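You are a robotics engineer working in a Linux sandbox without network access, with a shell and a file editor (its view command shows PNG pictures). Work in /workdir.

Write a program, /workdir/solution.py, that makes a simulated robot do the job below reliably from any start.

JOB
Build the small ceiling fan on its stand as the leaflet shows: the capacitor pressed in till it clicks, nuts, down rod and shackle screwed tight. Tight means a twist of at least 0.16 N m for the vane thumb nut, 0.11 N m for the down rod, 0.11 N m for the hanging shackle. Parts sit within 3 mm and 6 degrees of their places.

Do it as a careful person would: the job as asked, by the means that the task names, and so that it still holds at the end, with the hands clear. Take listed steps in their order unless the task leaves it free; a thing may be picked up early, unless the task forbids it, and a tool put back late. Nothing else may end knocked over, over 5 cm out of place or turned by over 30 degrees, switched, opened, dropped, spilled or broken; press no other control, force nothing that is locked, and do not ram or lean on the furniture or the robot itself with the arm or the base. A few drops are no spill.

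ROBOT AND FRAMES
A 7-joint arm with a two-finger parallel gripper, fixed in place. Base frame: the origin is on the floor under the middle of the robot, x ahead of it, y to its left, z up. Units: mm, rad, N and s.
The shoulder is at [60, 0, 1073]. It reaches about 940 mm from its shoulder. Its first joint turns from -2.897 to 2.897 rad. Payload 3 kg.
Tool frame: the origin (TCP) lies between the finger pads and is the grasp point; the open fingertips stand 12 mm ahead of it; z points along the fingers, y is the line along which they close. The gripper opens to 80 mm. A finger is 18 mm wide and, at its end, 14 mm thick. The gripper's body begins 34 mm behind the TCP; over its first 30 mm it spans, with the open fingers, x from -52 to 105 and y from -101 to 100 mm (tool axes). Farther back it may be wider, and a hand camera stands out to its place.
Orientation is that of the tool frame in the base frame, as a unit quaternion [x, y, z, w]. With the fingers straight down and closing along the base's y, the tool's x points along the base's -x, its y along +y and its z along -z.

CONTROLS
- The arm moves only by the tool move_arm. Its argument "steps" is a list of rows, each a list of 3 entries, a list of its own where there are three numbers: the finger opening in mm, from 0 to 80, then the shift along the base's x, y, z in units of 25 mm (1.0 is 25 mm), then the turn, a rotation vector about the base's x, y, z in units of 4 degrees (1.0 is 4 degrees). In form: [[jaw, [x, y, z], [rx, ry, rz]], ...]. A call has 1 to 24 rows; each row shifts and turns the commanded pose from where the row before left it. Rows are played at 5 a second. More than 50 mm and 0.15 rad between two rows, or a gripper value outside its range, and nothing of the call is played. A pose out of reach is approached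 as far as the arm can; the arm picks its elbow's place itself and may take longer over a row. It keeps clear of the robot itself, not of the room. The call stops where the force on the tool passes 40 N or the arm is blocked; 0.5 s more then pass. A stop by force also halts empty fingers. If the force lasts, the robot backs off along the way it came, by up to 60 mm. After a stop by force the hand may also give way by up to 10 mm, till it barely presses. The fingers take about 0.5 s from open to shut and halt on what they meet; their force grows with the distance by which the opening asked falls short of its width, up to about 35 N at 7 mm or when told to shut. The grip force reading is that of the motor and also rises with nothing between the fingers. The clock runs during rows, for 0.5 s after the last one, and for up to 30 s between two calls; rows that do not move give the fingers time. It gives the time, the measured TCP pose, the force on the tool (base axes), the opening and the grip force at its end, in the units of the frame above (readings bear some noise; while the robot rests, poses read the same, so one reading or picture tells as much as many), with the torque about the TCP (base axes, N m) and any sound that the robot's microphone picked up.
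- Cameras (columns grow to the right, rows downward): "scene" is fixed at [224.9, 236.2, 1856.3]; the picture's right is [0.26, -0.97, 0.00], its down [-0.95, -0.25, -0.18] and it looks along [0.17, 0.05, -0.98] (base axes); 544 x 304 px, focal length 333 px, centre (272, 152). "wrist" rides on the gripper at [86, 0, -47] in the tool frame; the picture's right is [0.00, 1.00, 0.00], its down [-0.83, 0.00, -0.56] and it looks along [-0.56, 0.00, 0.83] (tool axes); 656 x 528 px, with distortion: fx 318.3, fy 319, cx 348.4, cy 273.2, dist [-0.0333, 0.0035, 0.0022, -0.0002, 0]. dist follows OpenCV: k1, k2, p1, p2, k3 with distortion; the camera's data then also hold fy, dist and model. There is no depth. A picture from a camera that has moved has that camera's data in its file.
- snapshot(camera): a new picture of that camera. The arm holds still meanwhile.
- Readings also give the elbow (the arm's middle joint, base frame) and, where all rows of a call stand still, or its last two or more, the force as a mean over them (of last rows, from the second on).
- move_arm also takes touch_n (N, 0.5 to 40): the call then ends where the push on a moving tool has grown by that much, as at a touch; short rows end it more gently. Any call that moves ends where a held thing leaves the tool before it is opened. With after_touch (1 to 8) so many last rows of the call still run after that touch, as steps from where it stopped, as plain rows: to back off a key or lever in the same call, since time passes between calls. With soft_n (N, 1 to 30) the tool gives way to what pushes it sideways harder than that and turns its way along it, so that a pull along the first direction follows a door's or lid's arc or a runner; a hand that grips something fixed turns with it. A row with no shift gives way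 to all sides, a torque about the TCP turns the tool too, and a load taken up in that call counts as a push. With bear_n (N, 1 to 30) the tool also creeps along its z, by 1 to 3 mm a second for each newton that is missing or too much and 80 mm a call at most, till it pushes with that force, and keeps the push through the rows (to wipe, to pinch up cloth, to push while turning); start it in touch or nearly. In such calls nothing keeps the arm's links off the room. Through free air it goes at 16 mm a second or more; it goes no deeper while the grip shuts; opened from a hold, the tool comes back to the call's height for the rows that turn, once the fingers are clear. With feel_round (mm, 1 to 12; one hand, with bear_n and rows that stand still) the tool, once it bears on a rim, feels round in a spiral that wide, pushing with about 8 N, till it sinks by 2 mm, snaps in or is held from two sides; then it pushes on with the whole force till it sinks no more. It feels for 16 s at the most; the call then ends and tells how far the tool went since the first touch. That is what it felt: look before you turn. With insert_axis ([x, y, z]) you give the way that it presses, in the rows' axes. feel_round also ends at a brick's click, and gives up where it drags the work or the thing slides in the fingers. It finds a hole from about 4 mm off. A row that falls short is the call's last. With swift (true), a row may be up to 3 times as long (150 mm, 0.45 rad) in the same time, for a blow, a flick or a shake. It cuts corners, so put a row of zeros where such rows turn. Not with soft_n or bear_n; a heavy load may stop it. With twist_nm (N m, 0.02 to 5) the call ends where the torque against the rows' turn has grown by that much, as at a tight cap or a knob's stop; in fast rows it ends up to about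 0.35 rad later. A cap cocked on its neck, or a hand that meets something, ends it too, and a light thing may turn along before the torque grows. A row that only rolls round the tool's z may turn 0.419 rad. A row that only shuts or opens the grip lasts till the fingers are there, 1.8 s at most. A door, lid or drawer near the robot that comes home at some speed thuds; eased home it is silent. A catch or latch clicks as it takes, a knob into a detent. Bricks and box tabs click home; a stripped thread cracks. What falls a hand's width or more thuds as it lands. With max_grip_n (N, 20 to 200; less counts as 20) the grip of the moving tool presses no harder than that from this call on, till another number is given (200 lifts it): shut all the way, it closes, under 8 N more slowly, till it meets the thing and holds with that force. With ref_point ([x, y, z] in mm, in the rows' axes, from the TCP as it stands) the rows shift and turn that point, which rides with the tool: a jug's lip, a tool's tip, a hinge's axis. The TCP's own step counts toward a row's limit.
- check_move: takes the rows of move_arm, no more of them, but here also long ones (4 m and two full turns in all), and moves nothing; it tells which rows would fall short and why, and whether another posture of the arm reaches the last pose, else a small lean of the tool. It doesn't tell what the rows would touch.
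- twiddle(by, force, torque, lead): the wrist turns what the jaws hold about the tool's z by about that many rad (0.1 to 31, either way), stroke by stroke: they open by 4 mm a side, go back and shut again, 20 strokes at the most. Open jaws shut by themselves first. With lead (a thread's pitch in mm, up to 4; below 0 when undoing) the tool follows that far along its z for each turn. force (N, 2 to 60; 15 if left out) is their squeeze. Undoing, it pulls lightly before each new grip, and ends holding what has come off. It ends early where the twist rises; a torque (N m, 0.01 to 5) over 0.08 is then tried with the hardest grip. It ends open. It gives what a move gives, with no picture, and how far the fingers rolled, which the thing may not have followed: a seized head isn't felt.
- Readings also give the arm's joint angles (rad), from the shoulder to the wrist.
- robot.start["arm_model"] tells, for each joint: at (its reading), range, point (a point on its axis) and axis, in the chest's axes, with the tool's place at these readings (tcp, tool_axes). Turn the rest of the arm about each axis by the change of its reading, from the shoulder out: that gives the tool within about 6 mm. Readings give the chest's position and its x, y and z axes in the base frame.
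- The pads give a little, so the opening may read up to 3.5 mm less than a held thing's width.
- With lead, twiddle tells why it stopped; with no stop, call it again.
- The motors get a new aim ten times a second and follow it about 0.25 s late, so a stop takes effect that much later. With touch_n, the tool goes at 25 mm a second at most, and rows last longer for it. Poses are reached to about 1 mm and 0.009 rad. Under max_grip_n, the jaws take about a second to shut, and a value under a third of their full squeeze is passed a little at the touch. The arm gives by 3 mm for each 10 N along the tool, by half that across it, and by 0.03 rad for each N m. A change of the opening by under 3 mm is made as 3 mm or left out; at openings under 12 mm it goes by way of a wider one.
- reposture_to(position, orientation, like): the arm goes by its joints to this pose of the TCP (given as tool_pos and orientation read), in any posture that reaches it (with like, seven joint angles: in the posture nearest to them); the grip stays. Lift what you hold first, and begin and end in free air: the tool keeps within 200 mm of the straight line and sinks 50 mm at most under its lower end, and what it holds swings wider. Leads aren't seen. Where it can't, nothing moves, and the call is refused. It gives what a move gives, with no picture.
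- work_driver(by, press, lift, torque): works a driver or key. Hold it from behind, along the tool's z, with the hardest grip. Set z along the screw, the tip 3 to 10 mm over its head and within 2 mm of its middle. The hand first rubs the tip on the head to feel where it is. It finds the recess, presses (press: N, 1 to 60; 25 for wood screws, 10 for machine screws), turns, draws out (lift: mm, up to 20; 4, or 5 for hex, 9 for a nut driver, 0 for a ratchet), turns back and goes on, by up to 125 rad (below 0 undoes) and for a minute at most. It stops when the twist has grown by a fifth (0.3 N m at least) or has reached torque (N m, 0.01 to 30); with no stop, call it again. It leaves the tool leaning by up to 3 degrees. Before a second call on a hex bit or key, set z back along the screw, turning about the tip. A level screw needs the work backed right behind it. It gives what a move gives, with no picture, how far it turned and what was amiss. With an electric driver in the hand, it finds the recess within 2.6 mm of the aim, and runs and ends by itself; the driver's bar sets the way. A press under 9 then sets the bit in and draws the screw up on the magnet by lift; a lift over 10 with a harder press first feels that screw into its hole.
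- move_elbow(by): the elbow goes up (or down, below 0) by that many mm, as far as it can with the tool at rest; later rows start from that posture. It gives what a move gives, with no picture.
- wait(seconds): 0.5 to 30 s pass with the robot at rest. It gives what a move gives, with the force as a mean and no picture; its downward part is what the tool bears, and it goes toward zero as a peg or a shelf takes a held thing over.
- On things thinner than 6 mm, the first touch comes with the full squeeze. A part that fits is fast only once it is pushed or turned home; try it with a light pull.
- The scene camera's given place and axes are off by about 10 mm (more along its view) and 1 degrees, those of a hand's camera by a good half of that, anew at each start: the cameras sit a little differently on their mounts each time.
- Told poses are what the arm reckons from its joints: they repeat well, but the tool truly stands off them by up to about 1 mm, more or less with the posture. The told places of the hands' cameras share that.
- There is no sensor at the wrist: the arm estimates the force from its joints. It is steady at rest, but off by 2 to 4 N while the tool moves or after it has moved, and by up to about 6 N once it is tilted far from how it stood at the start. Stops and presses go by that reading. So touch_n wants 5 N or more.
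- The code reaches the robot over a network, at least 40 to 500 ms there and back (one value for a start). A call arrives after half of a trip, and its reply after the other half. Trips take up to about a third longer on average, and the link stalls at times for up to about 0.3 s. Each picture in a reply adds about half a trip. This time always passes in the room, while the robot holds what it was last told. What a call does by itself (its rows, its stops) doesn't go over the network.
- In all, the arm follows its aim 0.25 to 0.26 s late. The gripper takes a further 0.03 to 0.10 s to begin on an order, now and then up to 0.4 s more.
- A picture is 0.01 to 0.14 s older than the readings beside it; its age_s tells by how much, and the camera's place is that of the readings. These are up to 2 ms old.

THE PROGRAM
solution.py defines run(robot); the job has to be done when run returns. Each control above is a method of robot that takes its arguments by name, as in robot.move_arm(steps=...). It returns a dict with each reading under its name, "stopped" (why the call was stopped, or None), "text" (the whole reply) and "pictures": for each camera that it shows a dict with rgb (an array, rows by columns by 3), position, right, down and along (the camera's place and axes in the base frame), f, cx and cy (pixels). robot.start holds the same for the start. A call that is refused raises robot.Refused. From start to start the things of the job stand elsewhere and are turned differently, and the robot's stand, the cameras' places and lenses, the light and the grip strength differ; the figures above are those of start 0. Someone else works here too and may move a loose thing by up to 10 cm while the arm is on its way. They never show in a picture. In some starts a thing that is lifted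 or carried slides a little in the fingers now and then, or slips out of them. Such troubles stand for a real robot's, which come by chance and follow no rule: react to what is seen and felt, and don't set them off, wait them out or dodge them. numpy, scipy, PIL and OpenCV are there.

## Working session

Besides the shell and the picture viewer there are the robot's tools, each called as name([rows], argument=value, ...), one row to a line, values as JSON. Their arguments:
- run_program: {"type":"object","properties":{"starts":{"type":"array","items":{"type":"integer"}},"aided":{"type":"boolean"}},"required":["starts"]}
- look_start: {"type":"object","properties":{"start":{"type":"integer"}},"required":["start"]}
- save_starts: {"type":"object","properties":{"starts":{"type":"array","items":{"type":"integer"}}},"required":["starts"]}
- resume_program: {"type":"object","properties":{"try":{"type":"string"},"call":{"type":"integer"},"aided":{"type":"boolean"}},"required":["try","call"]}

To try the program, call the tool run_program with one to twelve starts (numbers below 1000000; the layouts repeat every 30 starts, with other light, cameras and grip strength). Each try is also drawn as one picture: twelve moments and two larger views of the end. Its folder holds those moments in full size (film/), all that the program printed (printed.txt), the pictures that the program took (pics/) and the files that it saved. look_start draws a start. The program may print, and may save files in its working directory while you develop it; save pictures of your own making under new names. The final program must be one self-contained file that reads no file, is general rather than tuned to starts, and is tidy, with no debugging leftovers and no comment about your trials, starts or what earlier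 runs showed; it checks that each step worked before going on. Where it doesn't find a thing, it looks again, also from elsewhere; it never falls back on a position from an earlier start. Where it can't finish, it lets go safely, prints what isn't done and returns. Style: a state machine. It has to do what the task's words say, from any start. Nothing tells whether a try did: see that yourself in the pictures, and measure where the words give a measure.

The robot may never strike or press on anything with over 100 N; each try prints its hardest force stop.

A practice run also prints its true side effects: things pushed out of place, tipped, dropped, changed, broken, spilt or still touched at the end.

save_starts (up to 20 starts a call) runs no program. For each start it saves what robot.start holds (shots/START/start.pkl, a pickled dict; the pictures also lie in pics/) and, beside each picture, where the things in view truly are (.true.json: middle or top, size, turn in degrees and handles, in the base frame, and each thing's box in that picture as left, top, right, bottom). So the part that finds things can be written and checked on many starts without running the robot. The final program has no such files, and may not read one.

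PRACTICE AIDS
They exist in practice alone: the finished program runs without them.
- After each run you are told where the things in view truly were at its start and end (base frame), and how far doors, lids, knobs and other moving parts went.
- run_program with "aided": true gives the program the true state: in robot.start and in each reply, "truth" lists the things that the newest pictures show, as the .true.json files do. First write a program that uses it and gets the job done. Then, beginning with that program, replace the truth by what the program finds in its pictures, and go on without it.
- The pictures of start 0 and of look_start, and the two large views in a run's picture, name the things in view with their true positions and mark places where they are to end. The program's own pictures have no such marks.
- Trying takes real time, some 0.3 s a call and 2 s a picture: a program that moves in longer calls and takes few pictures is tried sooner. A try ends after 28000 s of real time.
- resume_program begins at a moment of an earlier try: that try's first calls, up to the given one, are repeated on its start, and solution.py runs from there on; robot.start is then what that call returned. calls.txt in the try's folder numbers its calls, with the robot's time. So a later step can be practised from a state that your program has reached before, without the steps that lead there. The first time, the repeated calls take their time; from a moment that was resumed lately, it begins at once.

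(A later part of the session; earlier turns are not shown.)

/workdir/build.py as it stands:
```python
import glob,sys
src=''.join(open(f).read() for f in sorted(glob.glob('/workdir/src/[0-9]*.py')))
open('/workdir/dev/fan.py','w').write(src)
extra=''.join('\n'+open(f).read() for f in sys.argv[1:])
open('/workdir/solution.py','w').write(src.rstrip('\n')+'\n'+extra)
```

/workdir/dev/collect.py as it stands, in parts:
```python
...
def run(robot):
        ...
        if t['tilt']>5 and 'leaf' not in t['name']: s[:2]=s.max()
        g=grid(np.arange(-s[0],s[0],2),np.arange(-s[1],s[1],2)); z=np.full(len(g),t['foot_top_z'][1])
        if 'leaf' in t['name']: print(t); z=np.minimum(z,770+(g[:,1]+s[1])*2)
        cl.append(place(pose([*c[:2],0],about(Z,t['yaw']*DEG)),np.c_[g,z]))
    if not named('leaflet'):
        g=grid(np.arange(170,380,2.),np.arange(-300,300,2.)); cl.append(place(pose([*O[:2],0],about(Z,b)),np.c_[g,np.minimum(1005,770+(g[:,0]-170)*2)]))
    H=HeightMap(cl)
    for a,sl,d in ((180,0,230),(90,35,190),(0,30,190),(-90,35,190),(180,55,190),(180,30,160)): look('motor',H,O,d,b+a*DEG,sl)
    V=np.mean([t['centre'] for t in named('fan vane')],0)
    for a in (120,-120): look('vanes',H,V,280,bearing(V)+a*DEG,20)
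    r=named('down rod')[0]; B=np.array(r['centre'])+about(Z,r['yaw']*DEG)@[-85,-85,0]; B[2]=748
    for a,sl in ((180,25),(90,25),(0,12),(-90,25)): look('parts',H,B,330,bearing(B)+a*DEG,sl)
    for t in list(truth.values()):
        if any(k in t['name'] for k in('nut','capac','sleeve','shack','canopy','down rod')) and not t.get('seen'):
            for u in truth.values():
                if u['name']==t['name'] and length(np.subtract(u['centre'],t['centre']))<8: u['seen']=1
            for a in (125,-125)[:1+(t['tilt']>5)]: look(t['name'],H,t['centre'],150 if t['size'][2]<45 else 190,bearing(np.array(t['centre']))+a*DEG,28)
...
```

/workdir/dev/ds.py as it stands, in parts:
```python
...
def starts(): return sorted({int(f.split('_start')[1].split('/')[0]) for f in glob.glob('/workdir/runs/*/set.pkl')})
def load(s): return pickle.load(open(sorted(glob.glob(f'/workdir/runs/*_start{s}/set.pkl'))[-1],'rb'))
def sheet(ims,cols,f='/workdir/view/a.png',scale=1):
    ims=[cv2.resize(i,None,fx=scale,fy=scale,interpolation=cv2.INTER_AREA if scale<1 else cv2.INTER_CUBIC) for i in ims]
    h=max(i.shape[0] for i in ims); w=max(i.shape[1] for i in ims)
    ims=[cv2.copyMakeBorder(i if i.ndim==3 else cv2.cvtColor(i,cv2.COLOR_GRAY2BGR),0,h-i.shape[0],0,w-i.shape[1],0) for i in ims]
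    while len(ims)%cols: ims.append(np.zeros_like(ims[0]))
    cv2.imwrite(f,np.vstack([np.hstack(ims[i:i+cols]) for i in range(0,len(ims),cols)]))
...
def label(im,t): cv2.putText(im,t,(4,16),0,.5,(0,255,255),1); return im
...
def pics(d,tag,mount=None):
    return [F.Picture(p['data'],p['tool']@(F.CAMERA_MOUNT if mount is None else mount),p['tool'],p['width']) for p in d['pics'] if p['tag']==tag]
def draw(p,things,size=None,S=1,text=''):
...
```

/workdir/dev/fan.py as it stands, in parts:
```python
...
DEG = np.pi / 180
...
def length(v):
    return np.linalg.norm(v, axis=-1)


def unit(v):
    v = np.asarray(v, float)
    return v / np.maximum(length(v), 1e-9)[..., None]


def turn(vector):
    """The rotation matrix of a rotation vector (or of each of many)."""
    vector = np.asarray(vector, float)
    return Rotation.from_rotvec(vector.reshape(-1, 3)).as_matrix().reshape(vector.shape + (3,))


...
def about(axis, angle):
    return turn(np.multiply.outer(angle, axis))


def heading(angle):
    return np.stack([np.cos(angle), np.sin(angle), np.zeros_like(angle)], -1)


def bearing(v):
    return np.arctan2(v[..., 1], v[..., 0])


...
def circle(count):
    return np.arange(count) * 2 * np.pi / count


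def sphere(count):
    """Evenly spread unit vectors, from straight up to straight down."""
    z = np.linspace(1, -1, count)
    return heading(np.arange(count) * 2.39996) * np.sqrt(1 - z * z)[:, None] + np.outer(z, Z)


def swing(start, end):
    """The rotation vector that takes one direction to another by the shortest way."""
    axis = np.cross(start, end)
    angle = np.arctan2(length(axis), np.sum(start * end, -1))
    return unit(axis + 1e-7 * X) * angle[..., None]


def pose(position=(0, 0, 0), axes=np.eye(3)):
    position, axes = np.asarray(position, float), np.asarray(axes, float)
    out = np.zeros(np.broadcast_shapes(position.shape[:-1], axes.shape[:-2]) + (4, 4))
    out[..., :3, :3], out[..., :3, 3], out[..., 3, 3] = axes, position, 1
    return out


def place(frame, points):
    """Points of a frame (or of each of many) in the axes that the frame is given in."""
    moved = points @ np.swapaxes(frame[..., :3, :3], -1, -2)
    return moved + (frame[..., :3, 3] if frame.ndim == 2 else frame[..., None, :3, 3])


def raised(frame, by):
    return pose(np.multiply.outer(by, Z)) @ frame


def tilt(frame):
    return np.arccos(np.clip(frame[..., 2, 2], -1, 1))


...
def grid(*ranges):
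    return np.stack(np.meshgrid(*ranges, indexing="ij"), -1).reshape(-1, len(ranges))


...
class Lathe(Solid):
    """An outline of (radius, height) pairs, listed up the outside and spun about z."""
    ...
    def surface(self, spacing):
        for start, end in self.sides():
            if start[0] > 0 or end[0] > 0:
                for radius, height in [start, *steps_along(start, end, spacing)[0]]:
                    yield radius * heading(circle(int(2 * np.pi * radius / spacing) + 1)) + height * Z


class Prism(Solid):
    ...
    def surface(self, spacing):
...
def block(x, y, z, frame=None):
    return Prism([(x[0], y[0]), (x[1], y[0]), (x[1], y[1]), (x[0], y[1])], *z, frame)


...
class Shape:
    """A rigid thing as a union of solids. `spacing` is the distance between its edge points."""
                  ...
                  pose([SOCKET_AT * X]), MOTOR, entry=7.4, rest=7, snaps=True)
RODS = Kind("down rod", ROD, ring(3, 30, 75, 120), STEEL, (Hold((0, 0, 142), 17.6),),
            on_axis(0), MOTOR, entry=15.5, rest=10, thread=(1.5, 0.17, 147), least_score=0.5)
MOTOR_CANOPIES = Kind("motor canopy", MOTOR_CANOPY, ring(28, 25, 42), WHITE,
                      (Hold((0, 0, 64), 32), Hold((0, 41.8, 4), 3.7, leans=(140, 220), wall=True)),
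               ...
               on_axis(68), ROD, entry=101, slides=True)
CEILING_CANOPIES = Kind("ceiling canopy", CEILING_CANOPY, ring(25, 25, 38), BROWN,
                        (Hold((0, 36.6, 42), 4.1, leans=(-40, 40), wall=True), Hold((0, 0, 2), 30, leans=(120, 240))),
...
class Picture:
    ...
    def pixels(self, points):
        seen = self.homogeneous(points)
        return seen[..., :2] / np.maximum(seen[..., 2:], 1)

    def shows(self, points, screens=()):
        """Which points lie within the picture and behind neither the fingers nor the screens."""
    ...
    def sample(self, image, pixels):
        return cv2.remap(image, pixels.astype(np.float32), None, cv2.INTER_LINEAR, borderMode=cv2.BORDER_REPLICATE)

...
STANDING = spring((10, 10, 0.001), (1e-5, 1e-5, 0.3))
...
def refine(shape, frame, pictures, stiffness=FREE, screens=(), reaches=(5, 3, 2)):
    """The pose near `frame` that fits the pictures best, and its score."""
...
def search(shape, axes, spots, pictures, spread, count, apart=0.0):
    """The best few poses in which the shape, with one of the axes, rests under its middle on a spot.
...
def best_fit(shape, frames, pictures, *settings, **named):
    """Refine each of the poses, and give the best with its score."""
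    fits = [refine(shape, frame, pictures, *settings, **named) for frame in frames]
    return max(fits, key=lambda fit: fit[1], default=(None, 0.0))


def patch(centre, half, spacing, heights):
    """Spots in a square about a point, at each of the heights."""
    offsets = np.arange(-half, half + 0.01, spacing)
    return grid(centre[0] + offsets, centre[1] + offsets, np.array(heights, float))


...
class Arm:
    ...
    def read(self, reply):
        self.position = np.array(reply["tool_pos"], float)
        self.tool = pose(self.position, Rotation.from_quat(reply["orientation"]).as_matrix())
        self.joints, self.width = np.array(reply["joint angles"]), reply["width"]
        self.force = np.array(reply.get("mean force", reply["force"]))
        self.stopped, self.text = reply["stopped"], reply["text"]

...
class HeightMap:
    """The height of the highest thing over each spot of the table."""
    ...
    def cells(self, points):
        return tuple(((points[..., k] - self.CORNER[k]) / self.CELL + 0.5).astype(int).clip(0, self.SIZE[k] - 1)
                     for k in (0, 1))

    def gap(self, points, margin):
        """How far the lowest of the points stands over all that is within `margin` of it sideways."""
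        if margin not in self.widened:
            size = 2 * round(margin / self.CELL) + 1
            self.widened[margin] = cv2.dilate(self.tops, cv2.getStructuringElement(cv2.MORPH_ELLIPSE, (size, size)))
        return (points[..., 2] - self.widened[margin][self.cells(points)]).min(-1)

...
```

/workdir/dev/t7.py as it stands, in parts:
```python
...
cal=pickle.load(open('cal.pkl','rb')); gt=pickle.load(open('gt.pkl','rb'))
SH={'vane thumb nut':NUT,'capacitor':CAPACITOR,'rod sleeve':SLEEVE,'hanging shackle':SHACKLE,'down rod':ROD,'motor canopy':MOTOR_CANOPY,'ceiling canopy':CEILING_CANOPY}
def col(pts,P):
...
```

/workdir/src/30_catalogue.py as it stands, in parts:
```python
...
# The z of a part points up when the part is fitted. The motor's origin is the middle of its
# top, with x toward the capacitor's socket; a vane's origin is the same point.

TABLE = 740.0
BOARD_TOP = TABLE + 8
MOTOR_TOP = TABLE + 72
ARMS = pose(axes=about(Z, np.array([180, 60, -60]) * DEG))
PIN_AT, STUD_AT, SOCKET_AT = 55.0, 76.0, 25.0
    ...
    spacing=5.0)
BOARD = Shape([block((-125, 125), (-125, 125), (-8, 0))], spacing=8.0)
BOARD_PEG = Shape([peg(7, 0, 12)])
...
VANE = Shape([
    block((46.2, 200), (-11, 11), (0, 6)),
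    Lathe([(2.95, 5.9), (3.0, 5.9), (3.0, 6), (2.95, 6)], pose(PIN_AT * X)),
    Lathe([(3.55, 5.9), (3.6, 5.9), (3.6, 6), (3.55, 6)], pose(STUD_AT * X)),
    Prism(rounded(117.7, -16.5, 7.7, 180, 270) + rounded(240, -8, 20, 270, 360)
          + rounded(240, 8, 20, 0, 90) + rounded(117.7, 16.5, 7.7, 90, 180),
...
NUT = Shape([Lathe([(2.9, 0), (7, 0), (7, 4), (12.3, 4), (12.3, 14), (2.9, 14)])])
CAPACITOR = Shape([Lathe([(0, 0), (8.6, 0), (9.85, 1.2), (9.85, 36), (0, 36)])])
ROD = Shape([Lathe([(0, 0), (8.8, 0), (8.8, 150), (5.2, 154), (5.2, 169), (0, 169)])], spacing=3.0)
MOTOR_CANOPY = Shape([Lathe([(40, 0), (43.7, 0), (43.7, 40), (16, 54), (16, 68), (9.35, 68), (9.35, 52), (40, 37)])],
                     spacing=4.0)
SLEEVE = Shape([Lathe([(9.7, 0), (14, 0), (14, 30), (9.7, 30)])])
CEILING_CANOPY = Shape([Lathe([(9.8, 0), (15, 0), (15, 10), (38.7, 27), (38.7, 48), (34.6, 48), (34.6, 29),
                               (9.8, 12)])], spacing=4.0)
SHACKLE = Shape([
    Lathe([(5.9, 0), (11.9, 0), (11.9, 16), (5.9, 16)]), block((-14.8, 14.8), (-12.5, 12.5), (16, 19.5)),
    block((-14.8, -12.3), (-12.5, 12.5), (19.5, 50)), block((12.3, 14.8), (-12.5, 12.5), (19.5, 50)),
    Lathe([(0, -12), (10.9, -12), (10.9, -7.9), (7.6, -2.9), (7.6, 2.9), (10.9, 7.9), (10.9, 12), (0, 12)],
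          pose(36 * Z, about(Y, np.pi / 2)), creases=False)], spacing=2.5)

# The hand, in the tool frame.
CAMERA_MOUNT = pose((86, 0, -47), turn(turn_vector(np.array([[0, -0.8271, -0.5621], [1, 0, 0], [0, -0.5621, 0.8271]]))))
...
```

```bash
cd /workdir && python - <<'E'
p='src/10_geometry.py'; s=open(p).read()
s=s.replace('''def pose(position''','''def stood(direction):
    """Axes with z along the direction and a level y."""
    return about(Z, bearing(direction)) @ about(Y, np.arccos(np.clip(direction[..., 2], -1, 1)))


def pose(position''')
open(p,'w').write(s)
p='src/30_catalogue.py'; s=open(p).read()
a=s.index('SHACKLE = Shape'); b=s.index('# The hand, in')
s=s[:a]+'''SHACKLE = Shape([
    Lathe([(5.9, 0), (11.9, 0), (11.9, 16), (5.9, 16)]), block((-12.5, 12.5), (-14.8, 14.8), (16, 19.5)),
    block((-12.5, 12.5), (-14.8, -12.3), (19.5, 50)), block((-12.5, 12.5), (12.3, 14.8), (19.5, 50)),
    Lathe([(0, -12), (10.9, -12), (10.9, -7.9), (7.6, -2.9), (7.6, 2.9), (10.9, 7.9), (10.9, 12), (0, 12)],
          pose(36 * Z, about(X, np.pi / 2)), creases=False)], spacing=2.5)

'''+s[b:]
s=s.replace('MOTOR_TOP = TABLE + 72\n','VANE_RESTS = TABLE + 19.5\nMOTOR_TOP = TABLE + 72\n')
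open(p,'w').write(s)
p='src/60_world.py'; s=open(p).read()
s=s.replace('''            size = 2 * round(margin / self.CELL) + 1
            self.widened[margin] = cv2.dilate(self.tops, cv2.getStructuringElement(cv2.MORPH_ELLIPSE, (size, size)))
''','''            cells = round(margin / self.CELL)
            square = cv2.dilate(self.tops, None, iterations=round(0.42 * cells))
            self.widened[margin] = cv2.dilate(square, cv2.getStructuringElement(cv2.MORPH_CROSS, (3, 3)),
                                              iterations=cells - round(0.42 * cells))
''').replace('''    def gap(self''','''    def under(self, points):
        return self.tops[self.cells(points)]

    def gap(self''')
open(p,'w').write(s)
E
cat > src/35_kinds.py <<'E'
# ------------------------------------------------------------------- the kinds of parts

@dataclasses.dataclass(frozen=True, eq=False)
class Hold:
    """A place where the pads take a part, in the part's frame.

    They close along y, turned about z by one of the `spins`. The fingers point down the part's z,
    or lean from that by an angle within `leans`. A hold on a `wall` has one finger inside the part.
    """

    centre: tuple
    width: float
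    spins: tuple = tuple(range(0, 360, 15))
    leans: tuple = (-135, 135)
    wall: bool = False


@dataclasses.dataclass(frozen=True, eq=False)
class Kind:
    """A kind of part: how it looks and may lie, where it is held, and how it is fitted.

    The colour at its `core` points lies within `tints`. `seats` are its places in the motor's frame.
    It meets the top of its `carrier` at `entry` over its seat and goes freely down to `rest`.
    `thread` is the pitch, the torque to tighten it with and the TCP's height for turning it.
    """

    name: str
    shape: Shape
    core: np.ndarray
    tints: tuple
    attitudes: np.ndarray
    holds: tuple
    seats: np.ndarray
    carrier: Shape
    entry: float
    rest: float = 0.0
    thread: tuple = None
    snaps: bool = False
    slides: bool = False
    round: bool = True
    least_score: float = 0.55


def ring(radius, *heights):
    return np.vstack([radius * heading(circle(10)) + height * Z for height in heights])


def on_axis(height):
    return pose([height * Z])


RED_BROWN = ((0.2, 0.1, -9), (2, 9, 9))
BROWN = ((0.4, 0.6, -9), (2, 9, 9))
YELLOW = ((-0.1, 1.3, -9), (0.5, 9, 9))
BLACK = ((-9, -9, -9), (9, 9, -2.1))
WHITE = ((-0.09, -0.15, -0.9), (0.09, 0.15, 9))
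STEEL = ((-0.35, -0.3, -9), (0.3, 0.8, 9))

FLAT = about(Z, circle(120))
ANY_WAY = stood(np.vstack([sphere(170), heading(circle(24))]))
UP_OR_FLAT = stood(np.vstack([Z, heading(circle(120))]))
ANY_WAY_AND_SPIN = (ANY_WAY[:, None] @ about(Z, circle(6) / 2)).reshape(-1, 3, 3)

VANES = Kind("vane", VANE, grid(np.arange(150.0, 240, 15), [-12.0, 12.0], [8.5]), RED_BROWN, FLAT,
             (Hold((100, 0, 4), 22, spins=(0, 180), leans=(-45, 45)),),
             ARMS, MOTOR, entry=17.5, round=False, least_score=0.6)
NUTS = Kind("thumb nut", NUT, ring(8, 9, 13), STEEL, ANY_WAY, (Hold((0, 0, 9), 24.6),),
            ARMS @ pose((STUD_AT, 0, 6)), MOTOR, entry=11.5, rest=6, thread=(1.0, 0.24, 17))
CAPACITORS = Kind("capacitor", CAPACITOR, ring(4, 10, 26), YELLOW, ANY_WAY, (Hold((0, 0, 27), 19.7),),
                  pose([SOCKET_AT * X]), MOTOR, entry=7.4, rest=7, snaps=True)
RODS = Kind("down rod", ROD, ring(3, 30, 75, 120), STEEL, UP_OR_FLAT, (Hold((0, 0, 141), 17.6),),
            on_axis(0), MOTOR, entry=15.5, rest=10, thread=(1.5, 0.17, 147), least_score=0.5)
MOTOR_CANOPIES = Kind("motor canopy", MOTOR_CANOPY, ring(28, 25, 42), WHITE, ANY_WAY,
                      (Hold((0, 0, 63), 32), Hold((0, 41.8, 4), 3.7, leans=(140, 220), wall=True)),
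                      on_axis(0), ROD, entry=117, slides=True)
SLEEVES = Kind("sleeve", SLEEVE, ring(11, 10, 22), YELLOW, ANY_WAY, (Hold((0, 0, 24), 28),),
               on_axis(68), ROD, entry=101, slides=True)
CEILING_CANOPIES = Kind("ceiling canopy", CEILING_CANOPY, ring(25, 25, 38), BROWN, ANY_WAY,
                        (Hold((0, 36.6, 43), 4.1, leans=(-40, 40), wall=True), Hold((0, 0, 4), 30, leans=(120, 240))),
                        on_axis(98), ROD, entry=71, slides=True)
SHACKLES = Kind("shackle", SHACKLE, ring(4, 34, 38), BLACK, ANY_WAY_AND_SPIN,
                (Hold((0, 0, 37), 29.6, spins=(0, 180)), Hold((0, 0, 21), 25, spins=(90, 270))),
                on_axis(154), ROD, entry=15, rest=10, thread=(1.5, 0.17, 44), round=False, least_score=0.5)
LEAFLET_ORDER = (VANES, NUTS, CAPACITORS, RODS, MOTOR_CANOPIES, SLEEVES, CEILING_CANOPIES, SHACKLES)
EASIEST_SEEN_FIRST = (VANES, MOTOR_CANOPIES, CEILING_CANOPIES, RODS, CAPACITORS, SLEEVES, SHACKLES, NUTS)


E
cat > src/70_scene.py <<'E'
# --------------------------------------------------------------- what is known of the table

@dataclasses.dataclass(eq=False)
class Part:
    """A part and its pose. `seat` is the number of the seat that it has been put on."""

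    kind: Kind
    frame: np.ndarray
    seat: int = None
    done: bool = False

    @property
    def middle(self):
        return place(self.frame, self.kind.shape.middle)


def cloud(bodies):
    return [place(frame, shape.surface(1.4)) for shape, frame in bodies]


def spun(shape, frame, axis, angle):
    """The pose turned about one of its own axes, through the shape's middle."""
    return frame @ pose(shape.middle, about(axis, angle)) @ pose(-shape.middle)


class Scene:
    """The motor, the boards, the leaflet and the parts, as last seen."""

    def __init__(self):
        self.motor, self.white = None, np.zeros(3)
        self.boards, self.fixtures, self.parts = [], [], []

    def of_kind(self, kind):
        return [part for part in self.parts if part.kind is kind]

    def bodies(self, *but):
        """The motor and the parts: all that can hide a part."""
        return [(MOTOR, self.motor)] + [(part.kind.shape, part.frame) for part in self.parts if part not in but]

    def heights(self, *but):
        return HeightMap(cloud([(BOARD, board) for board in self.boards] + self.fixtures + self.bodies(*but)))

    def floor(self):
        """The heights of the flat tops that a part can lie on."""
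        return HeightMap(cloud([(BOARD, board) for board in self.boards] + [(MOTOR_TOP_FACE, self.motor)]))

    def coloured(self, kind, tints):
        tints = tints - self.white
        return ((tints > kind.tints[0]) & (tints < kind.tints[1])).all(-1)

    def looks_like(self, kind, frame, pictures):
        core = place(frame, kind.core)
        seen = [picture.tints(core)[picture.shows(core)] for picture in pictures]
        return any(self.coloured(kind, np.median(tints, 0)) for tints in seen if len(tints))

    def taken(self, kind, frame, *but):
        """Whether a known part already fills that place."""
        own = place(frame, kind.shape.surface(4.0))
        for part in self.parts:
            if part not in but and length(part.middle - place(frame, kind.shape.middle)) < 150:
                other = place(part.frame, part.kind.shape.surface(4.0))
                close = length(own[::3, None] - other[None, ::3]) < 4
                if max(close.any(0).mean(), close.any(1).mean()) > 0.3:
                    return True
        return False

    def find(self, kind, centre, half, pictures):
        """Add the parts of a kind that are not yet known and show within `half` of a point."""
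        wanted, shape, floor = len(kind.seats) - len(self.of_kind(kind)), kind.shape, self.floor()
        if not wanted:
            return
        spots = patch(centre, half, 4, [0])
        spots[:, 2] = floor.under(spots)
        if kind is VANES:
            spots[spots[:, 2] == BOARD_TOP, 2] = VANE_RESTS
        probes = spots + min(shape.middle[2], 25 if shape.radius > 40 else 12) * Z
        likely = np.zeros(self.floor().SIZE, np.uint8)
        for picture in pictures:
            likely[floor.cells(probes[self.coloured(kind, picture.tints(probes)) & picture.shows(probes)])] = 1
        spots = spots[cv2.dilate(likely, None, iterations=6)[floor.cells(spots)] > 0]
        rough = search(shape, kind.attitudes, spots, pictures, 3, wanted + 4, apart=min(shape.radius, 35))
        fits = [self.fit_near(kind, place(frame, shape.middle), 6, pictures, floor) for frame in rough
                if not self.taken(kind, frame)]
        for frame, score in sorted(fits, key=lambda fit: -fit[1]):
            if (len(self.of_kind(kind)) < len(kind.seats) and score > kind.least_score
                    and self.looks_like(kind, frame, pictures) and not self.taken(kind, frame)):
                self.parts.append(Part(kind, frame))

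    def fit_near(self, kind, middle, half, pictures, floor, *but):
        """The best pose of a part of that kind, lying in any way, with its middle about there."""
        shape, screens = kind.shape, self.bodies(*but)
        levels = np.unique(floor.under(patch(middle, 12, 12, [0])))
        if kind is VANES:
            levels = np.where(levels == BOARD_TOP, VANE_RESTS, levels)
        frames = search(shape, kind.attitudes, patch(middle, half, 2, levels), pictures, 1.5, 4)
        frame, score = best_fit(shape, frames, pictures, screens=screens, reaches=(4, 3, 2))
        if frame is None or shape.radius > 60:
            return frame, score
        rival = spun(shape, frame, X, np.pi) if kind.round else spun(shape, frame, Z, np.pi / 2)
        return best_fit(shape, [frame, rival], pictures, screens=screens, reaches=(4, 3, 2))


E
sed -i 's/^BOARD = Shape/MOTOR_TOP_FACE = Shape([peg(90, -1, 0)])\nBOARD = Shape/' src/30_catalogue.py
python build.py; cd dev; cat > t9.py <<'E'
from ds import *
from fan import *
import fan,time,sys
cal=pickle.load(open('cal.pkl','rb')); gt=pickle.load(open('gt.pkl','rb'))
NM={'vane thumb nut':NUTS,'capacitor':CAPACITORS,'rod sleeve':SLEEVES,'hanging shackle':SHACKLES,'down rod':RODS,'motor canopy':MOTOR_CANOPIES,'ceiling canopy':CEILING_CANOPIES,'fan vane':VANES}
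old=Scene.fit_near; log=[]
def fn(self,kind,*a): r=old(self,kind,*a); log.append((kind,r,self.looks_like(kind,r[0],a[2]),self.taken(kind,r[0]))); return r
Scene.fit_near=fn
for s in starts()[int(sys.argv[1])::2]:
    d=load(s); mount,M=cal[s]; P=pics(d,'over',mount); t0=time.time(); S=Scene(); S.motor=M; log.clear()
    S.white=np.median(np.vstack([p.tints(place(M,ring(62,0))) for p in pics(d,'motor',mount)]),0)
    sp=patch(M[:3,3],550,6,[740]); r=length(sp[:,:2]-[60,0]); sp=sp[(r>250)&(r<950)&(length(sp-M[:3,3])>220)&(length(sp-M[:3,3])<520)]
    B=sorted([refine(BOARD,f,P,STANDING,reaches=(5,3,2)) for f in search(BOARD,about(Z,circle(30)/4),sp,P,5,4,apart=200)],key=lambda r:-r[1])[:2]
    S.boards=sorted([b[0] for b in B],key=lambda f:-bearing(f[:3,3]))
    S.find(VANES,S.boards[0][:3,3],125,pics(d,'vanes',mount)); P=pics(d,'parts',mount); ts=[]
    for k in EASIEST_SEEN_FIRST[1:]: t1=time.time(); S.find(k,S.boards[1][:3,3],200,P); ts.append(time.time()-t1)
    out=[]
    for n,k in NM.items():
        T=[t for t in d['truth'] if t['name']==n]; E=[]
        for p in S.of_kind(k):
            t=min(T,key=lambda t:length(p.middle-t['centre'])); e=length(p.middle-t['centre']); dt=tilt(p.frame)/DEG-t['tilt']
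            if k in(SLEEVES,CAPACITORS): dt=min(abs(dt),abs(180-tilt(p.frame)/DEG-t['tilt']))
            if e>2.5 or abs(dt)>4: out.append('BAD %s %.1f %.0f(%d)'%(n,e,dt,t['tilt']))
        if len(S.of_kind(k))<len(k.seats): out.append('MISS '+n)
        C=np.array([t['centre'] for t in T]); L=[(length(C-place(r[0],k.shape.middle)).min()<8,r[1]) for kk,r,ok,tk in log if kk is k and ok and not tk]
        out.append('%s %.2f/%.2f'%(k.name[:3],min([x for g,x in L if g],default=0),max([x for g,x in L if not g],default=0)))
    print(s,'%.0fs'%(time.time()-t0),np.array(ts).round(),' '.join(out),flush=True)
E
export OMP_NUM_THREADS=1 OPENBLAS_NUM_THREADS=1; python t9.py 0 > /tmp/a & python t9.py 1; wait; cat /tmp/a
```

```text
1 42s [ 7.  3.  4.  2.  2. 12.  5.] BAD vane thumb nut 0.9 4(0) thu 0.74/0.00 cap 0.81/0.64 sle 0.80/0.00 sha 0.76/0.00 dow 0.67/0.41 mot 0.88/0.28 cei 0.80/0.27 van 0.81/0.43
3 38s [ 7.  2.  3.  2.  2. 10.  5.] BAD vane thumb nut 1.3 5(0) thu 0.71/0.56 cap 0.76/0.63 sle 0.80/0.00 sha 0.59/0.00 dow 0.65/0.47 mot 0.82/0.23 cei 0.78/0.30 van 0.81/0.38
5 38s [7. 3. 4. 2. 2. 9. 4.] BAD vane thumb nut 0.9 5(0) BAD vane thumb nut 2.1 6(0) BAD vane thumb nut 1.4 4(0) thu 0.71/0.00 cap 0.77/0.63 sle 0.78/0.00 sha 0.72/0.30 dow 0.64/0.45 mot 0.84/0.25 cei 0.79/0.23 MISS fan vane van 0.79/0.52
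7 40s [ 8.  2.  4.  2.  2. 12.  4.] BAD vane thumb nut 1.4 6(0) MISS vane thumb nut thu 0.73/0.00 cap 0.80/0.65 sle 0.82/0.00 sha 0.74/0.00 dow 0.67/0.48 mot 0.83/0.00 cei 0.80/0.28 van 0.78/0.45
9 42s [ 7.  3.  3.  3.  3. 12.  5.] thu 0.80/0.55 cap 0.80/0.66 sle 0.87/0.43 sha 0.71/0.32 dow 0.67/0.45 mot 0.86/0.38 cei 0.83/0.30 MISS fan vane van 0.59/0.45
28 37s [ 7.  2.  3.  2.  2. 10.  5.] thu 0.80/0.57 cap 0.80/0.65 sle 0.84/0.00 sha 0.81/0.42 dow 0.68/0.45 mot 0.86/0.21 cei 0.84/0.33 BAD fan vane 2.5 3(0) MISS fan vane van 0.67/0.52
0 43s [ 8.  3.  4.  2.  2. 12.  5.] thu 0.74/0.36 cap 0.81/0.60 sle 0.84/0.40 sha 0.69/0.00 dow 0.61/0.42 mot 0.84/0.26 cei 0.80/0.29 van 0.85/0.37
2 44s [ 8.  3.  3.  3.  2. 13.  5.] BAD vane thumb nut 2.5 1(0) BAD vane thumb nut 2.8 2(0) thu 0.74/0.46 BAD capacitor 3.6 4(113) cap 0.82/0.53 BAD rod sleeve 3.9 0(21) sle 0.73/0.50 BAD hanging shackle 2.9 1(0) sha 0.75/0.30 dow 0.63/0.57 mot 0.81/0.34 BAD ceiling canopy 2.8 0(0) cei 0.75/0.28 van 0.84/0.56
4 41s [ 8.  3.  4.  2.  2. 11.  4.] BAD vane thumb nut 1.0 5(0) thu 0.72/0.00 cap 0.81/0.62 sle 0.76/0.00 sha 0.77/0.00 dow 0.68/0.47 mot 0.86/0.29 cei 0.71/0.00 van 0.83/0.34
6 42s [ 8.  2.  4.  3.  3. 12.  4.] thu 0.71/0.00 cap 0.80/0.64 sle 0.77/0.00 sha 0.73/0.00 dow 0.72/0.38 mot 0.85/0.00 cei 0.83/0.25 MISS fan vane van 0.82/0.51
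8 36s [8. 2. 4. 2. 2. 9. 4.] thu 0.82/0.00 cap 0.84/0.69 sle 0.87/0.00 sha 0.77/0.00 dow 0.74/0.52 mot 0.85/0.24 cei 0.75/0.00 MISS fan vane van 0.55/0.39
10 36s [7. 2. 3. 2. 2. 9. 5.] thu 0.81/0.39 cap 0.83/0.62 sle 0.82/0.00 sha 0.83/0.00 dow 0.71/0.48 mot 0.87/0.24 cei 0.91/0.27 MISS fan vane van 0.57/0.41
```

```bash
cd /workdir/dev; cat > t10.py <<'E'
exec(open('t9.py').read().split('for s in starts')[0])
ims=[]
for s,k,tag in ((5,VANES,'vanes'),(8,VANES,'vanes'),(10,VANES,'vanes'),(7,NUTS,'parts')):
    d=load(s); mount,M=cal[s]; P=pics(d,'over',mount); t0=time.time(); S=Scene(); S.motor=M; log.clear()
    S.white=np.median(np.vstack([p.tints(place(M,ring(62,0))) for p in pics(d,'motor',mount)]),0)
    sp=patch(M[:3,3],550,6,[740]); r=length(sp[:,:2]-[60,0]); sp=sp[(r>250)&(r<950)&(length(sp-M[:3,3])>220)&(length(sp-M[:3,3])<520)]
    B=sorted([refine(BOARD,f,P,STANDING,reaches=(5,3,2)) for f in search(BOARD,about(Z,circle(30)/4),sp,P,5,4,apart=200)],key=lambda r:-r[1])[:2]
    S.boards=sorted([b[0] for b in B],key=lambda f:-bearing(f[:3,3])); P=pics(d,tag,mount)
    if k is NUTS:
        for kk in EASIEST_SEEN_FIRST[1:-1]: S.find(kk,S.boards[1][:3,3],200,P)
        log.clear()
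    S.find(k,S.boards[k is NUTS][:3,3],125 if k is VANES else 200,P)
    print(s,[(t['centre'],t['tilt']) for t in d['truth'] if NM.get(t['name']) is k][:4])
    for kk,r,ok,tk in log: print('  ',place(r[0],k.shape.middle),'%.2f %.0f'%(r[1],tilt(r[0])/DEG),ok,tk,[np.median(p.tints(place(r[0],k.core))-S.white,0) for p in P[:2]])
    ims+=[draw(p,[(k.shape,r[0]) for _,r,_,_ in log[:4]]) for p in P[:2]]
sheet(ims,4,scale=.7)
E
python t10.py
```

```text
5 [([244.0, 711.0, 766.0], 0), ([303.0, 649.0, 766.0], 0), ([362.0, 588.0, 766.0], 0)]
   [242.53 710.37 764.83] 0.83 0 True False [array([ 0.57,  0.97, -1.31]), array([ 0.43,  0.4 , -0.97])]
   [302.58 647.78 757.65] 0.52 6 True False [array([ 0.55,  0.78, -1.17]), array([ 0.52,  0.59, -1.03])]
   [361.29 588.35 765.33] 0.79 0 True False [array([ 0.54,  0.7 , -1.19]), array([ 0.44,  0.4 , -0.98])]
   [317.21 603.26 747.73] 0.33 10 False False [array([ 0.14,  0.23, -0.29]), array([ 0.14,  0.22, -0.23])]
   [307.85 773.96 746.65] 0.32 14 True False [array([ 0.47,  0.75, -1.18]), array([ 0.53,  0.74, -1.1 ])]
   [259.03 666.27 753.87] 0.26 3 False False [array([ 0.15,  0.23, -0.2 ]), array([ 0.15,  0.23, -0.22])]
   [256.8  725.61 763.07] 0.46 3 True False [array([ 0.57,  1.06, -1.35]), array([ 0.5 ,  0.55, -1.12])]
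8 [([223.0, 551.0, 766.0], 0), ([289.0, 499.0, 766.0], 0), ([356.0, 446.0, 766.0], 0)]
   [222.66 551.84 765.42] 0.88 0 True False [array([ 0.53,  0.94, -1.39]), array([ 0.41,  0.4 , -1.02])]
   [355.71 445.74 765.62] 0.88 1 True False [array([ 0.47,  0.64, -1.22]), array([ 0.49,  0.63, -1.2 ])]
   [288.03 499.85 759.96] 0.55 10 True False [array([ 0.49,  0.62, -1.05]), array([ 0.47,  0.63, -1.11])]
   [311.82 456.59 749.52] 0.32 2 False False [array([ 0.14,  0.22, -0.44]), array([ 0.14,  0.25, -0.45])]
   [242.09 509.68 749.78] 0.36 6 False False [array([ 0.14,  0.28, -0.41]), array([ 0.15,  0.23, -0.32])]
   [187.32 528.64 743.92] 0.39 3 True False [array([ 0.47,  0.7 , -1.27]), array([ 0.18,  0.11, -0.53])]
   [291.8  623.51 756.16] 0.28 18 True False [array([ 0.27,  0.57, -1.03]), array([ 0.37,  0.74, -1.13])]
10 [([130.0, 608.0, 766.0], 0), ([194.0, 551.0, 766.0], 0), ([258.0, 495.0, 766.0], 0)]
   [257.16 495.12 765.65] 0.86 0 True False [array([ 0.46,  0.45, -1.13]), array([ 0.37,  0.25, -1.09])]
   [129.65 607.74 765.72] 0.89 0 True False [array([ 0.48,  0.56, -1.09]), array([ 0.25,  0.13, -0.74])]
   [193.76 550.19 759.88] 0.57 6 True False [array([ 0.49,  0.57, -1.16]), array([ 0.35,  0.23, -0.91])]
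   [198.18 667.98 751.7 ] 0.37 8 True False [array([ 0.49,  0.62, -1.13]), array([ 0.42,  0.41, -1.06])]
   [212.47 508.12 748.35] 0.34 0 False False [array([ 0.11,  0.2 , -0.34]), array([ 0.11,  0.2 , -0.32])]
   [147.06 565.1  751.53] 0.31 2 False False [array([ 0.12,  0.22, -0.22]), array([ 0.12,  0.21, -0.34])]
   [ 94.34 588.61 744.7 ] 0.41 6 True False [array([ 0.44,  0.43, -1.02]), array([ 0.11,  0.04, -0.36])]
7 [([490.0, 199.0, 749.0], 17), ([614.0, 132.0, 755.0], 0), ([678.0, 364.0, 755.0], 0)]
   [615.09 132.24 754.1 ] 0.74 6 True False [array([-0.02, -0.06,  0.36]), array([-0.02, -0.06, -0.35])]
   [489.23 199.73 747.48] 0.73 17 True False [array([-0.04, -0.05, -0.9 ]), array([-0.03, -0.05, -0.87])]
```

View /workdir/view/a.png

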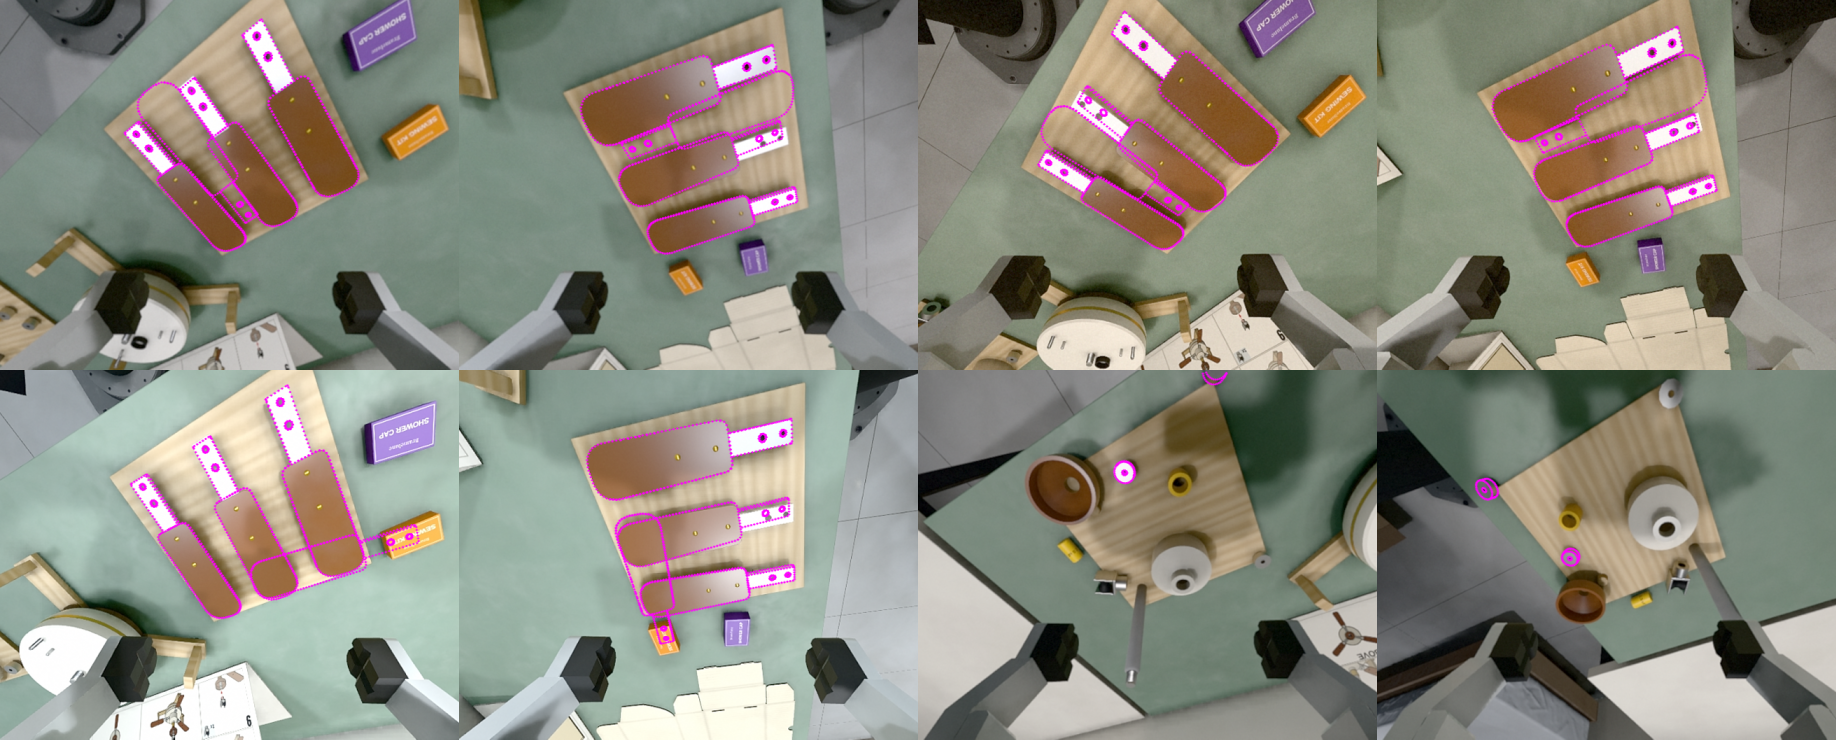

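```bash
cd /workdir && python - <<'E'
p='src/70_scene.py'; s=open(p).read()
a=s.index('    def floor(self)')
s=s[:a]+'''    def floor(self, kind=None):
        """The heights at which a part of that kind lies: on the table, a board or the motor."""
        boards = [(BOARD, raised(board, (kind is VANES) * (VANE_RESTS - BOARD_TOP))) for board in self.boards]
        return HeightMap(cloud(boards + [(MOTOR_TOP_FACE, self.motor)]))

    def coloured(self, kind, tints):
        tints = tints - self.white
        return ((tints > kind.tints[0]) & (tints < kind.tints[1])).all(-1)

    def looks_like(self, kind, frame, pictures):
        core = place(frame, kind.core)
        seen = [picture.tints(core)[picture.shows(core)] for picture in pictures]
        return any(self.coloured(kind, np.median(tints, 0)) for tints in seen if len(tints))

    def taken(self, kind, frame, *but):
        """Whether a known part already fills that place."""
        own = place(frame, kind.shape.surface(4.0))[::3]
        for part in self.parts:
            if part not in but and length(part.middle - place(frame, kind.shape.middle)) < 150:
                close = length(own[:, None] - place(part.frame, part.kind.shape.surface(4.0))[::3]) < 4
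                if max(close.any(0).mean(), close.any(1).mean()) > 0.3:
                    return True
        return False

    def likely_spots(self, kind, spots, pictures):
        """The spots on the floor that are free of known parts and near something of the kind's colour."""
        floor, known = self.floor(kind), HeightMap(cloud(self.bodies()[1:]))
        spots = spots + np.outer(floor.under(spots) - spots[:, 2], Z)
        probes = spots + min(kind.shape.middle[2], 25 if kind.shape.radius > 40 else 12) * Z
        likely = np.zeros(floor.SIZE, np.uint8)
        for picture in pictures:
            likely[floor.cells(probes[self.coloured(kind, picture.tints(probes)) & picture.shows(probes)])] = 1
        free = (known.under(spots) <= spots[:, 2]) | (known.under(spots) > MOTOR_TOP) & (spots[:, 2] < MOTOR_TOP - 1)
        return spots[free & (cv2.dilate(likely, None, iterations=6)[floor.cells(spots)] > 0)]

    def find(self, kind, spots, pictures):
        """Add the parts of a kind that are not yet known and show over the spots."""
        wanted, shape = len(kind.seats) - len(self.of_kind(kind)), kind.shape
        if not wanted:
            return
        rough = search(shape, kind.attitudes, self.likely_spots(kind, spots, pictures), pictures,
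                       3, 2 * wanted + 3, apart=min(shape.radius, 35))
        fits = [self.fit_near(kind, place(frame, shape.middle), 6, pictures) for frame in rough
                if not self.taken(kind, frame)]
        for frame, score in sorted(fits, key=lambda fit: -fit[1]):
            if len(self.of_kind(kind)) < len(kind.seats) and self.believable(kind, frame, score, pictures):
                self.parts.append(Part(kind, frame))

    def believable(self, kind, frame, score, pictures, *but):
        return score > kind.least_score and self.looks_like(kind, frame, pictures) and not self.taken(kind, frame, *but)

    def fit_near(self, kind, middle, half, pictures, *but):
        """The best pose of a part of that kind, lying in any way, with its middle about there."""
        shape, screens, floor = kind.shape, self.bodies(*but), self.floor(kind)
        levels = np.unique(floor.under(patch(middle, 12, 12, [0])).round(1))
        frames = search(shape, kind.attitudes, patch(middle, half, 2, levels), pictures, 1.5, 3)
        frame, score = best_fit(shape, frames, pictures, screens=screens, reaches=(4, 3, 2))
        if score < 0.8 * kind.least_score:
            return frame, score
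        rival = spun(shape, frame, X, np.pi) if kind.round else spun(shape, frame, Z, np.pi / 2)
        frame, score = best_fit(shape, [frame, rival], pictures, screens=screens, reaches=(4, 3, 2))
        return self.settled(kind, frame, score, pictures, screens, floor)

    @staticmethod
    def settled(kind, frame, score, pictures, screens, floor):
        """The pose squared up and set down on the floor, if that fits the pictures about as well."""
        shape = kind.shape
        quarters = turn(swing(frame[2, :3], np.round(frame[2, :3]))).T if not kind.round else None
        axes = frame[:3, :3] @ quarters if not kind.round else stood(unit(frame[:3, 2] * (
            (0, 0, 1) if abs(frame[2, 2]) > 0.7 else (1, 1, 0))))
        square = pose(place(frame, shape.middle), axes) @ pose(-shape.middle)
        gap = floor.gap(place(square, shape.surface(4.0)), 0)
        if abs(gap) < 4.5 and length(swing(axes[:, 2], frame[:3, 2])) < 9 * DEG:
            square, square_score = refine(shape, raised(square, -gap), pictures, STANDING, screens)
            if square_score > score - 0.07:
                return square, square_score
        return frame, score


'''
open(p,'w').write(s)
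E
python build.py; cd dev; sed -i 's/S.find(VANES,S.boards\[0\]\[:3,3\],125,/S.find(VANES,patch(S.boards[0][:3,3],125,4,[0]),/; s/S.find(k,S.boards\[1\]\[:3,3\],200,P)/S.find(k,patch(S.boards[1][:3,3],200,4,[0]),P)/' t9.py
export OMP_NUM_THREADS=1 OPENBLAS_NUM_THREADS=1; python t9.py 0 > /tmp/a & python t9.py 1; wait; cat /tmp/a
```

```text
1 49s [ 9.  3.  5.  3.  3. 12.  6.] thu 0.72/0.00 cap 0.80/0.64 sle 0.78/0.33 sha 0.73/0.00 dow 0.67/0.41 mot 0.85/0.28 cei 0.78/0.27 van 0.81/0.41
3 43s [ 7.  2.  4.  2.  2. 11.  6.] thu 0.70/0.56 cap 0.74/0.63 sle 0.78/0.00 sha 0.59/0.00 dow 0.64/0.48 mot 0.82/0.23 cei 0.77/0.28 van 0.80/0.38
5 41s [8. 2. 4. 2. 3. 9. 5.] thu 0.69/0.54 cap 0.72/0.63 sle 0.76/0.00 sha 0.71/0.42 dow 0.63/0.46 mot 0.84/0.24 cei 0.78/0.23 van 0.79/0.38
7 41s [ 7.  2.  4.  2.  3. 10.  5.] thu 0.63/0.00 cap 0.78/0.65 sle 0.79/0.00 sha 0.73/0.00 dow 0.66/0.48 mot 0.82/0.00 cei 0.77/0.27 van 0.78/0.41
9 44s [ 7.  2.  5.  3.  3. 11.  6.] thu 0.80/0.55 cap 0.80/0.66 sle 0.87/0.00 sha 0.71/0.41 dow 0.66/0.45 mot 0.85/0.38 cei 0.82/0.30 van 0.84/0.41
28 42s [ 8.  2.  4.  2.  2. 10.  5.] thu 0.78/0.57 cap 0.79/0.65 sle 0.83/0.00 sha 0.80/0.38 dow 0.68/0.45 mot 0.86/0.21 cei 0.83/0.31 van 0.83/0.42
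0 49s [ 9.  3.  5.  2.  2. 11.  6.] thu 0.74/0.36 cap 0.80/0.60 sle 0.83/0.40 sha 0.69/0.00 dow 0.61/0.42 mot 0.84/0.26 cei 0.79/0.30 van 0.82/0.38
2 47s [ 9.  3.  4.  2.  3. 12.  6.] BAD vane thumb nut 2.5 1(0) BAD vane thumb nut 2.9 2(0) thu 0.73/0.46 BAD capacitor 3.6 4(113) cap 0.83/0.53 BAD rod sleeve 3.9 0(21) sle 0.73/0.49 sha 0.70/0.31 BAD down rod 360.3 90(0) dow 0.58/0.69 mot 0.81/0.25 BAD ceiling canopy 2.9 0(0) cei 0.75/0.27 van 0.82/0.46
4 44s [ 8.  2.  4.  3.  3. 11.  5.] thu 0.70/0.35 cap 0.79/0.62 sle 0.75/0.00 sha 0.76/0.39 dow 0.66/0.47 mot 0.86/0.29 cei 0.71/0.00 van 0.82/0.41
6 43s [ 8.  2.  4.  3.  3. 11.  5.] thu 0.67/0.00 cap 0.79/0.63 sle 0.73/0.44 sha 0.71/0.00 dow 0.71/0.37 mot 0.83/0.00 cei 0.79/0.25 van 0.78/0.44
8 42s [7. 2. 5. 2. 2. 9. 6.] thu 0.82/0.40 cap 0.83/0.69 sle 0.87/0.00 sha 0.77/0.38 dow 0.74/0.52 mot 0.85/0.24 cei 0.75/0.00 van 0.82/0.44
10 40s [7. 2. 4. 2. 2. 8. 6.] thu 0.81/0.54 cap 0.82/0.59 sle 0.79/0.00 sha 0.84/0.00 dow 0.71/0.48 mot 0.86/0.22 cei 0.91/0.27 van 0.86/0.44
```

```bash
cd /workdir/dev; cat > t11.py <<'E'
from ds import *
from fan import *
cal=pickle.load(open('cal.pkl','rb')); gt=pickle.load(open('gt.pkl','rb')); ims=[]
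def unroll(f,p):
    A,H=circle(96),np.arange(4,32.1,.5); out=heading(A)@f[:3,:3].T
    pts=place(f,9.85*heading(A)[:,None]+H[:,None]*Z)
    b=np.log(p.sample(p.rgb,p.pixels(pts))[...,:2].sum(2)+8); face=np.sum(out*unit(p.eye-pts[:,28]),1)
    return (np.median(b,1,keepdims=True)-b)*(face>.3)[:,None],H
for s in starts():
    d=load(s)
    for t,f,_,_ in gt[s]:
        if t['name']!='capacitor': continue
        C=[p for p in pics(d,t['name'],cal[s][0]) if length(p.pixels(np.array(t['centre']))-[348,234])<25][:2]
        f,sc=refine(CAPACITOR,f,C); g=spun(CAPACITOR,f,X,np.pi); g,sg=refine(CAPACITOR,g,C)
        U=[unroll(f,p) for p in C]; H=U[0][1]; prof=sum(np.clip(u-.12,0,.5).sum(0) for u,_ in U)
        print(s,t['tilt'],t['yaw'],'%.0f'%(tilt(f)/DEG),'%.0f'%(bearing(f[:3,2])/DEG),'%.3f %.3f'%(sc,sg),'low %.1f high %.1f'%(prof[(H>10)&(H<17.5)].sum(),prof[(H>18.5)&(H<26)].sum()),'c %.1f'%((prof@H)/(prof.sum()+1e-9)))
        ims+=[label(cv2.cvtColor((np.clip(200-300*u.T[::-1],0,255)).astype('u1'),cv2.COLOR_GRAY2BGR),str(s)) for u,_ in U]
sheet(ims,6,scale=2.5)
E
python t11.py
```

```text
0 90 50.0 88 140 0.770 0.742 low 3.4 high 0.1 c 24.1
1 90 148.0 91 58 0.783 0.811 low 0.0 high 13.4 c 21.2
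2 113 -47.0 68 130 0.682 0.610 low 9.3 high 0.0 c 15.8
3 90 -130.0 91 -40 0.729 0.760 low 16.0 high 0.0 c 15.6
4 90 -47.0 91 42 0.770 0.766 low 0.0 high 29.3 c 23.1
5 90 39.0 88 130 0.727 0.685 low 0.1 high 39.5 c 20.8
6 90 105.0 91 74 0.705 0.680 low 2.7 high 43.2 c 21.2
7 90 -42.0 94 -132 0.711 0.744 low 100.5 high 4.2 c 13.1Traceback (most recent call last):
  File "/workdir/dev/t11.py", line 15, in <module>
    U=[unroll(f,p) for p in C]; H=U[0][1]; prof=sum(np.clip(u-.12,0,.5).sum(0) for u,_ in U)
                                  ~^^^
IndexError: list index out of range
```

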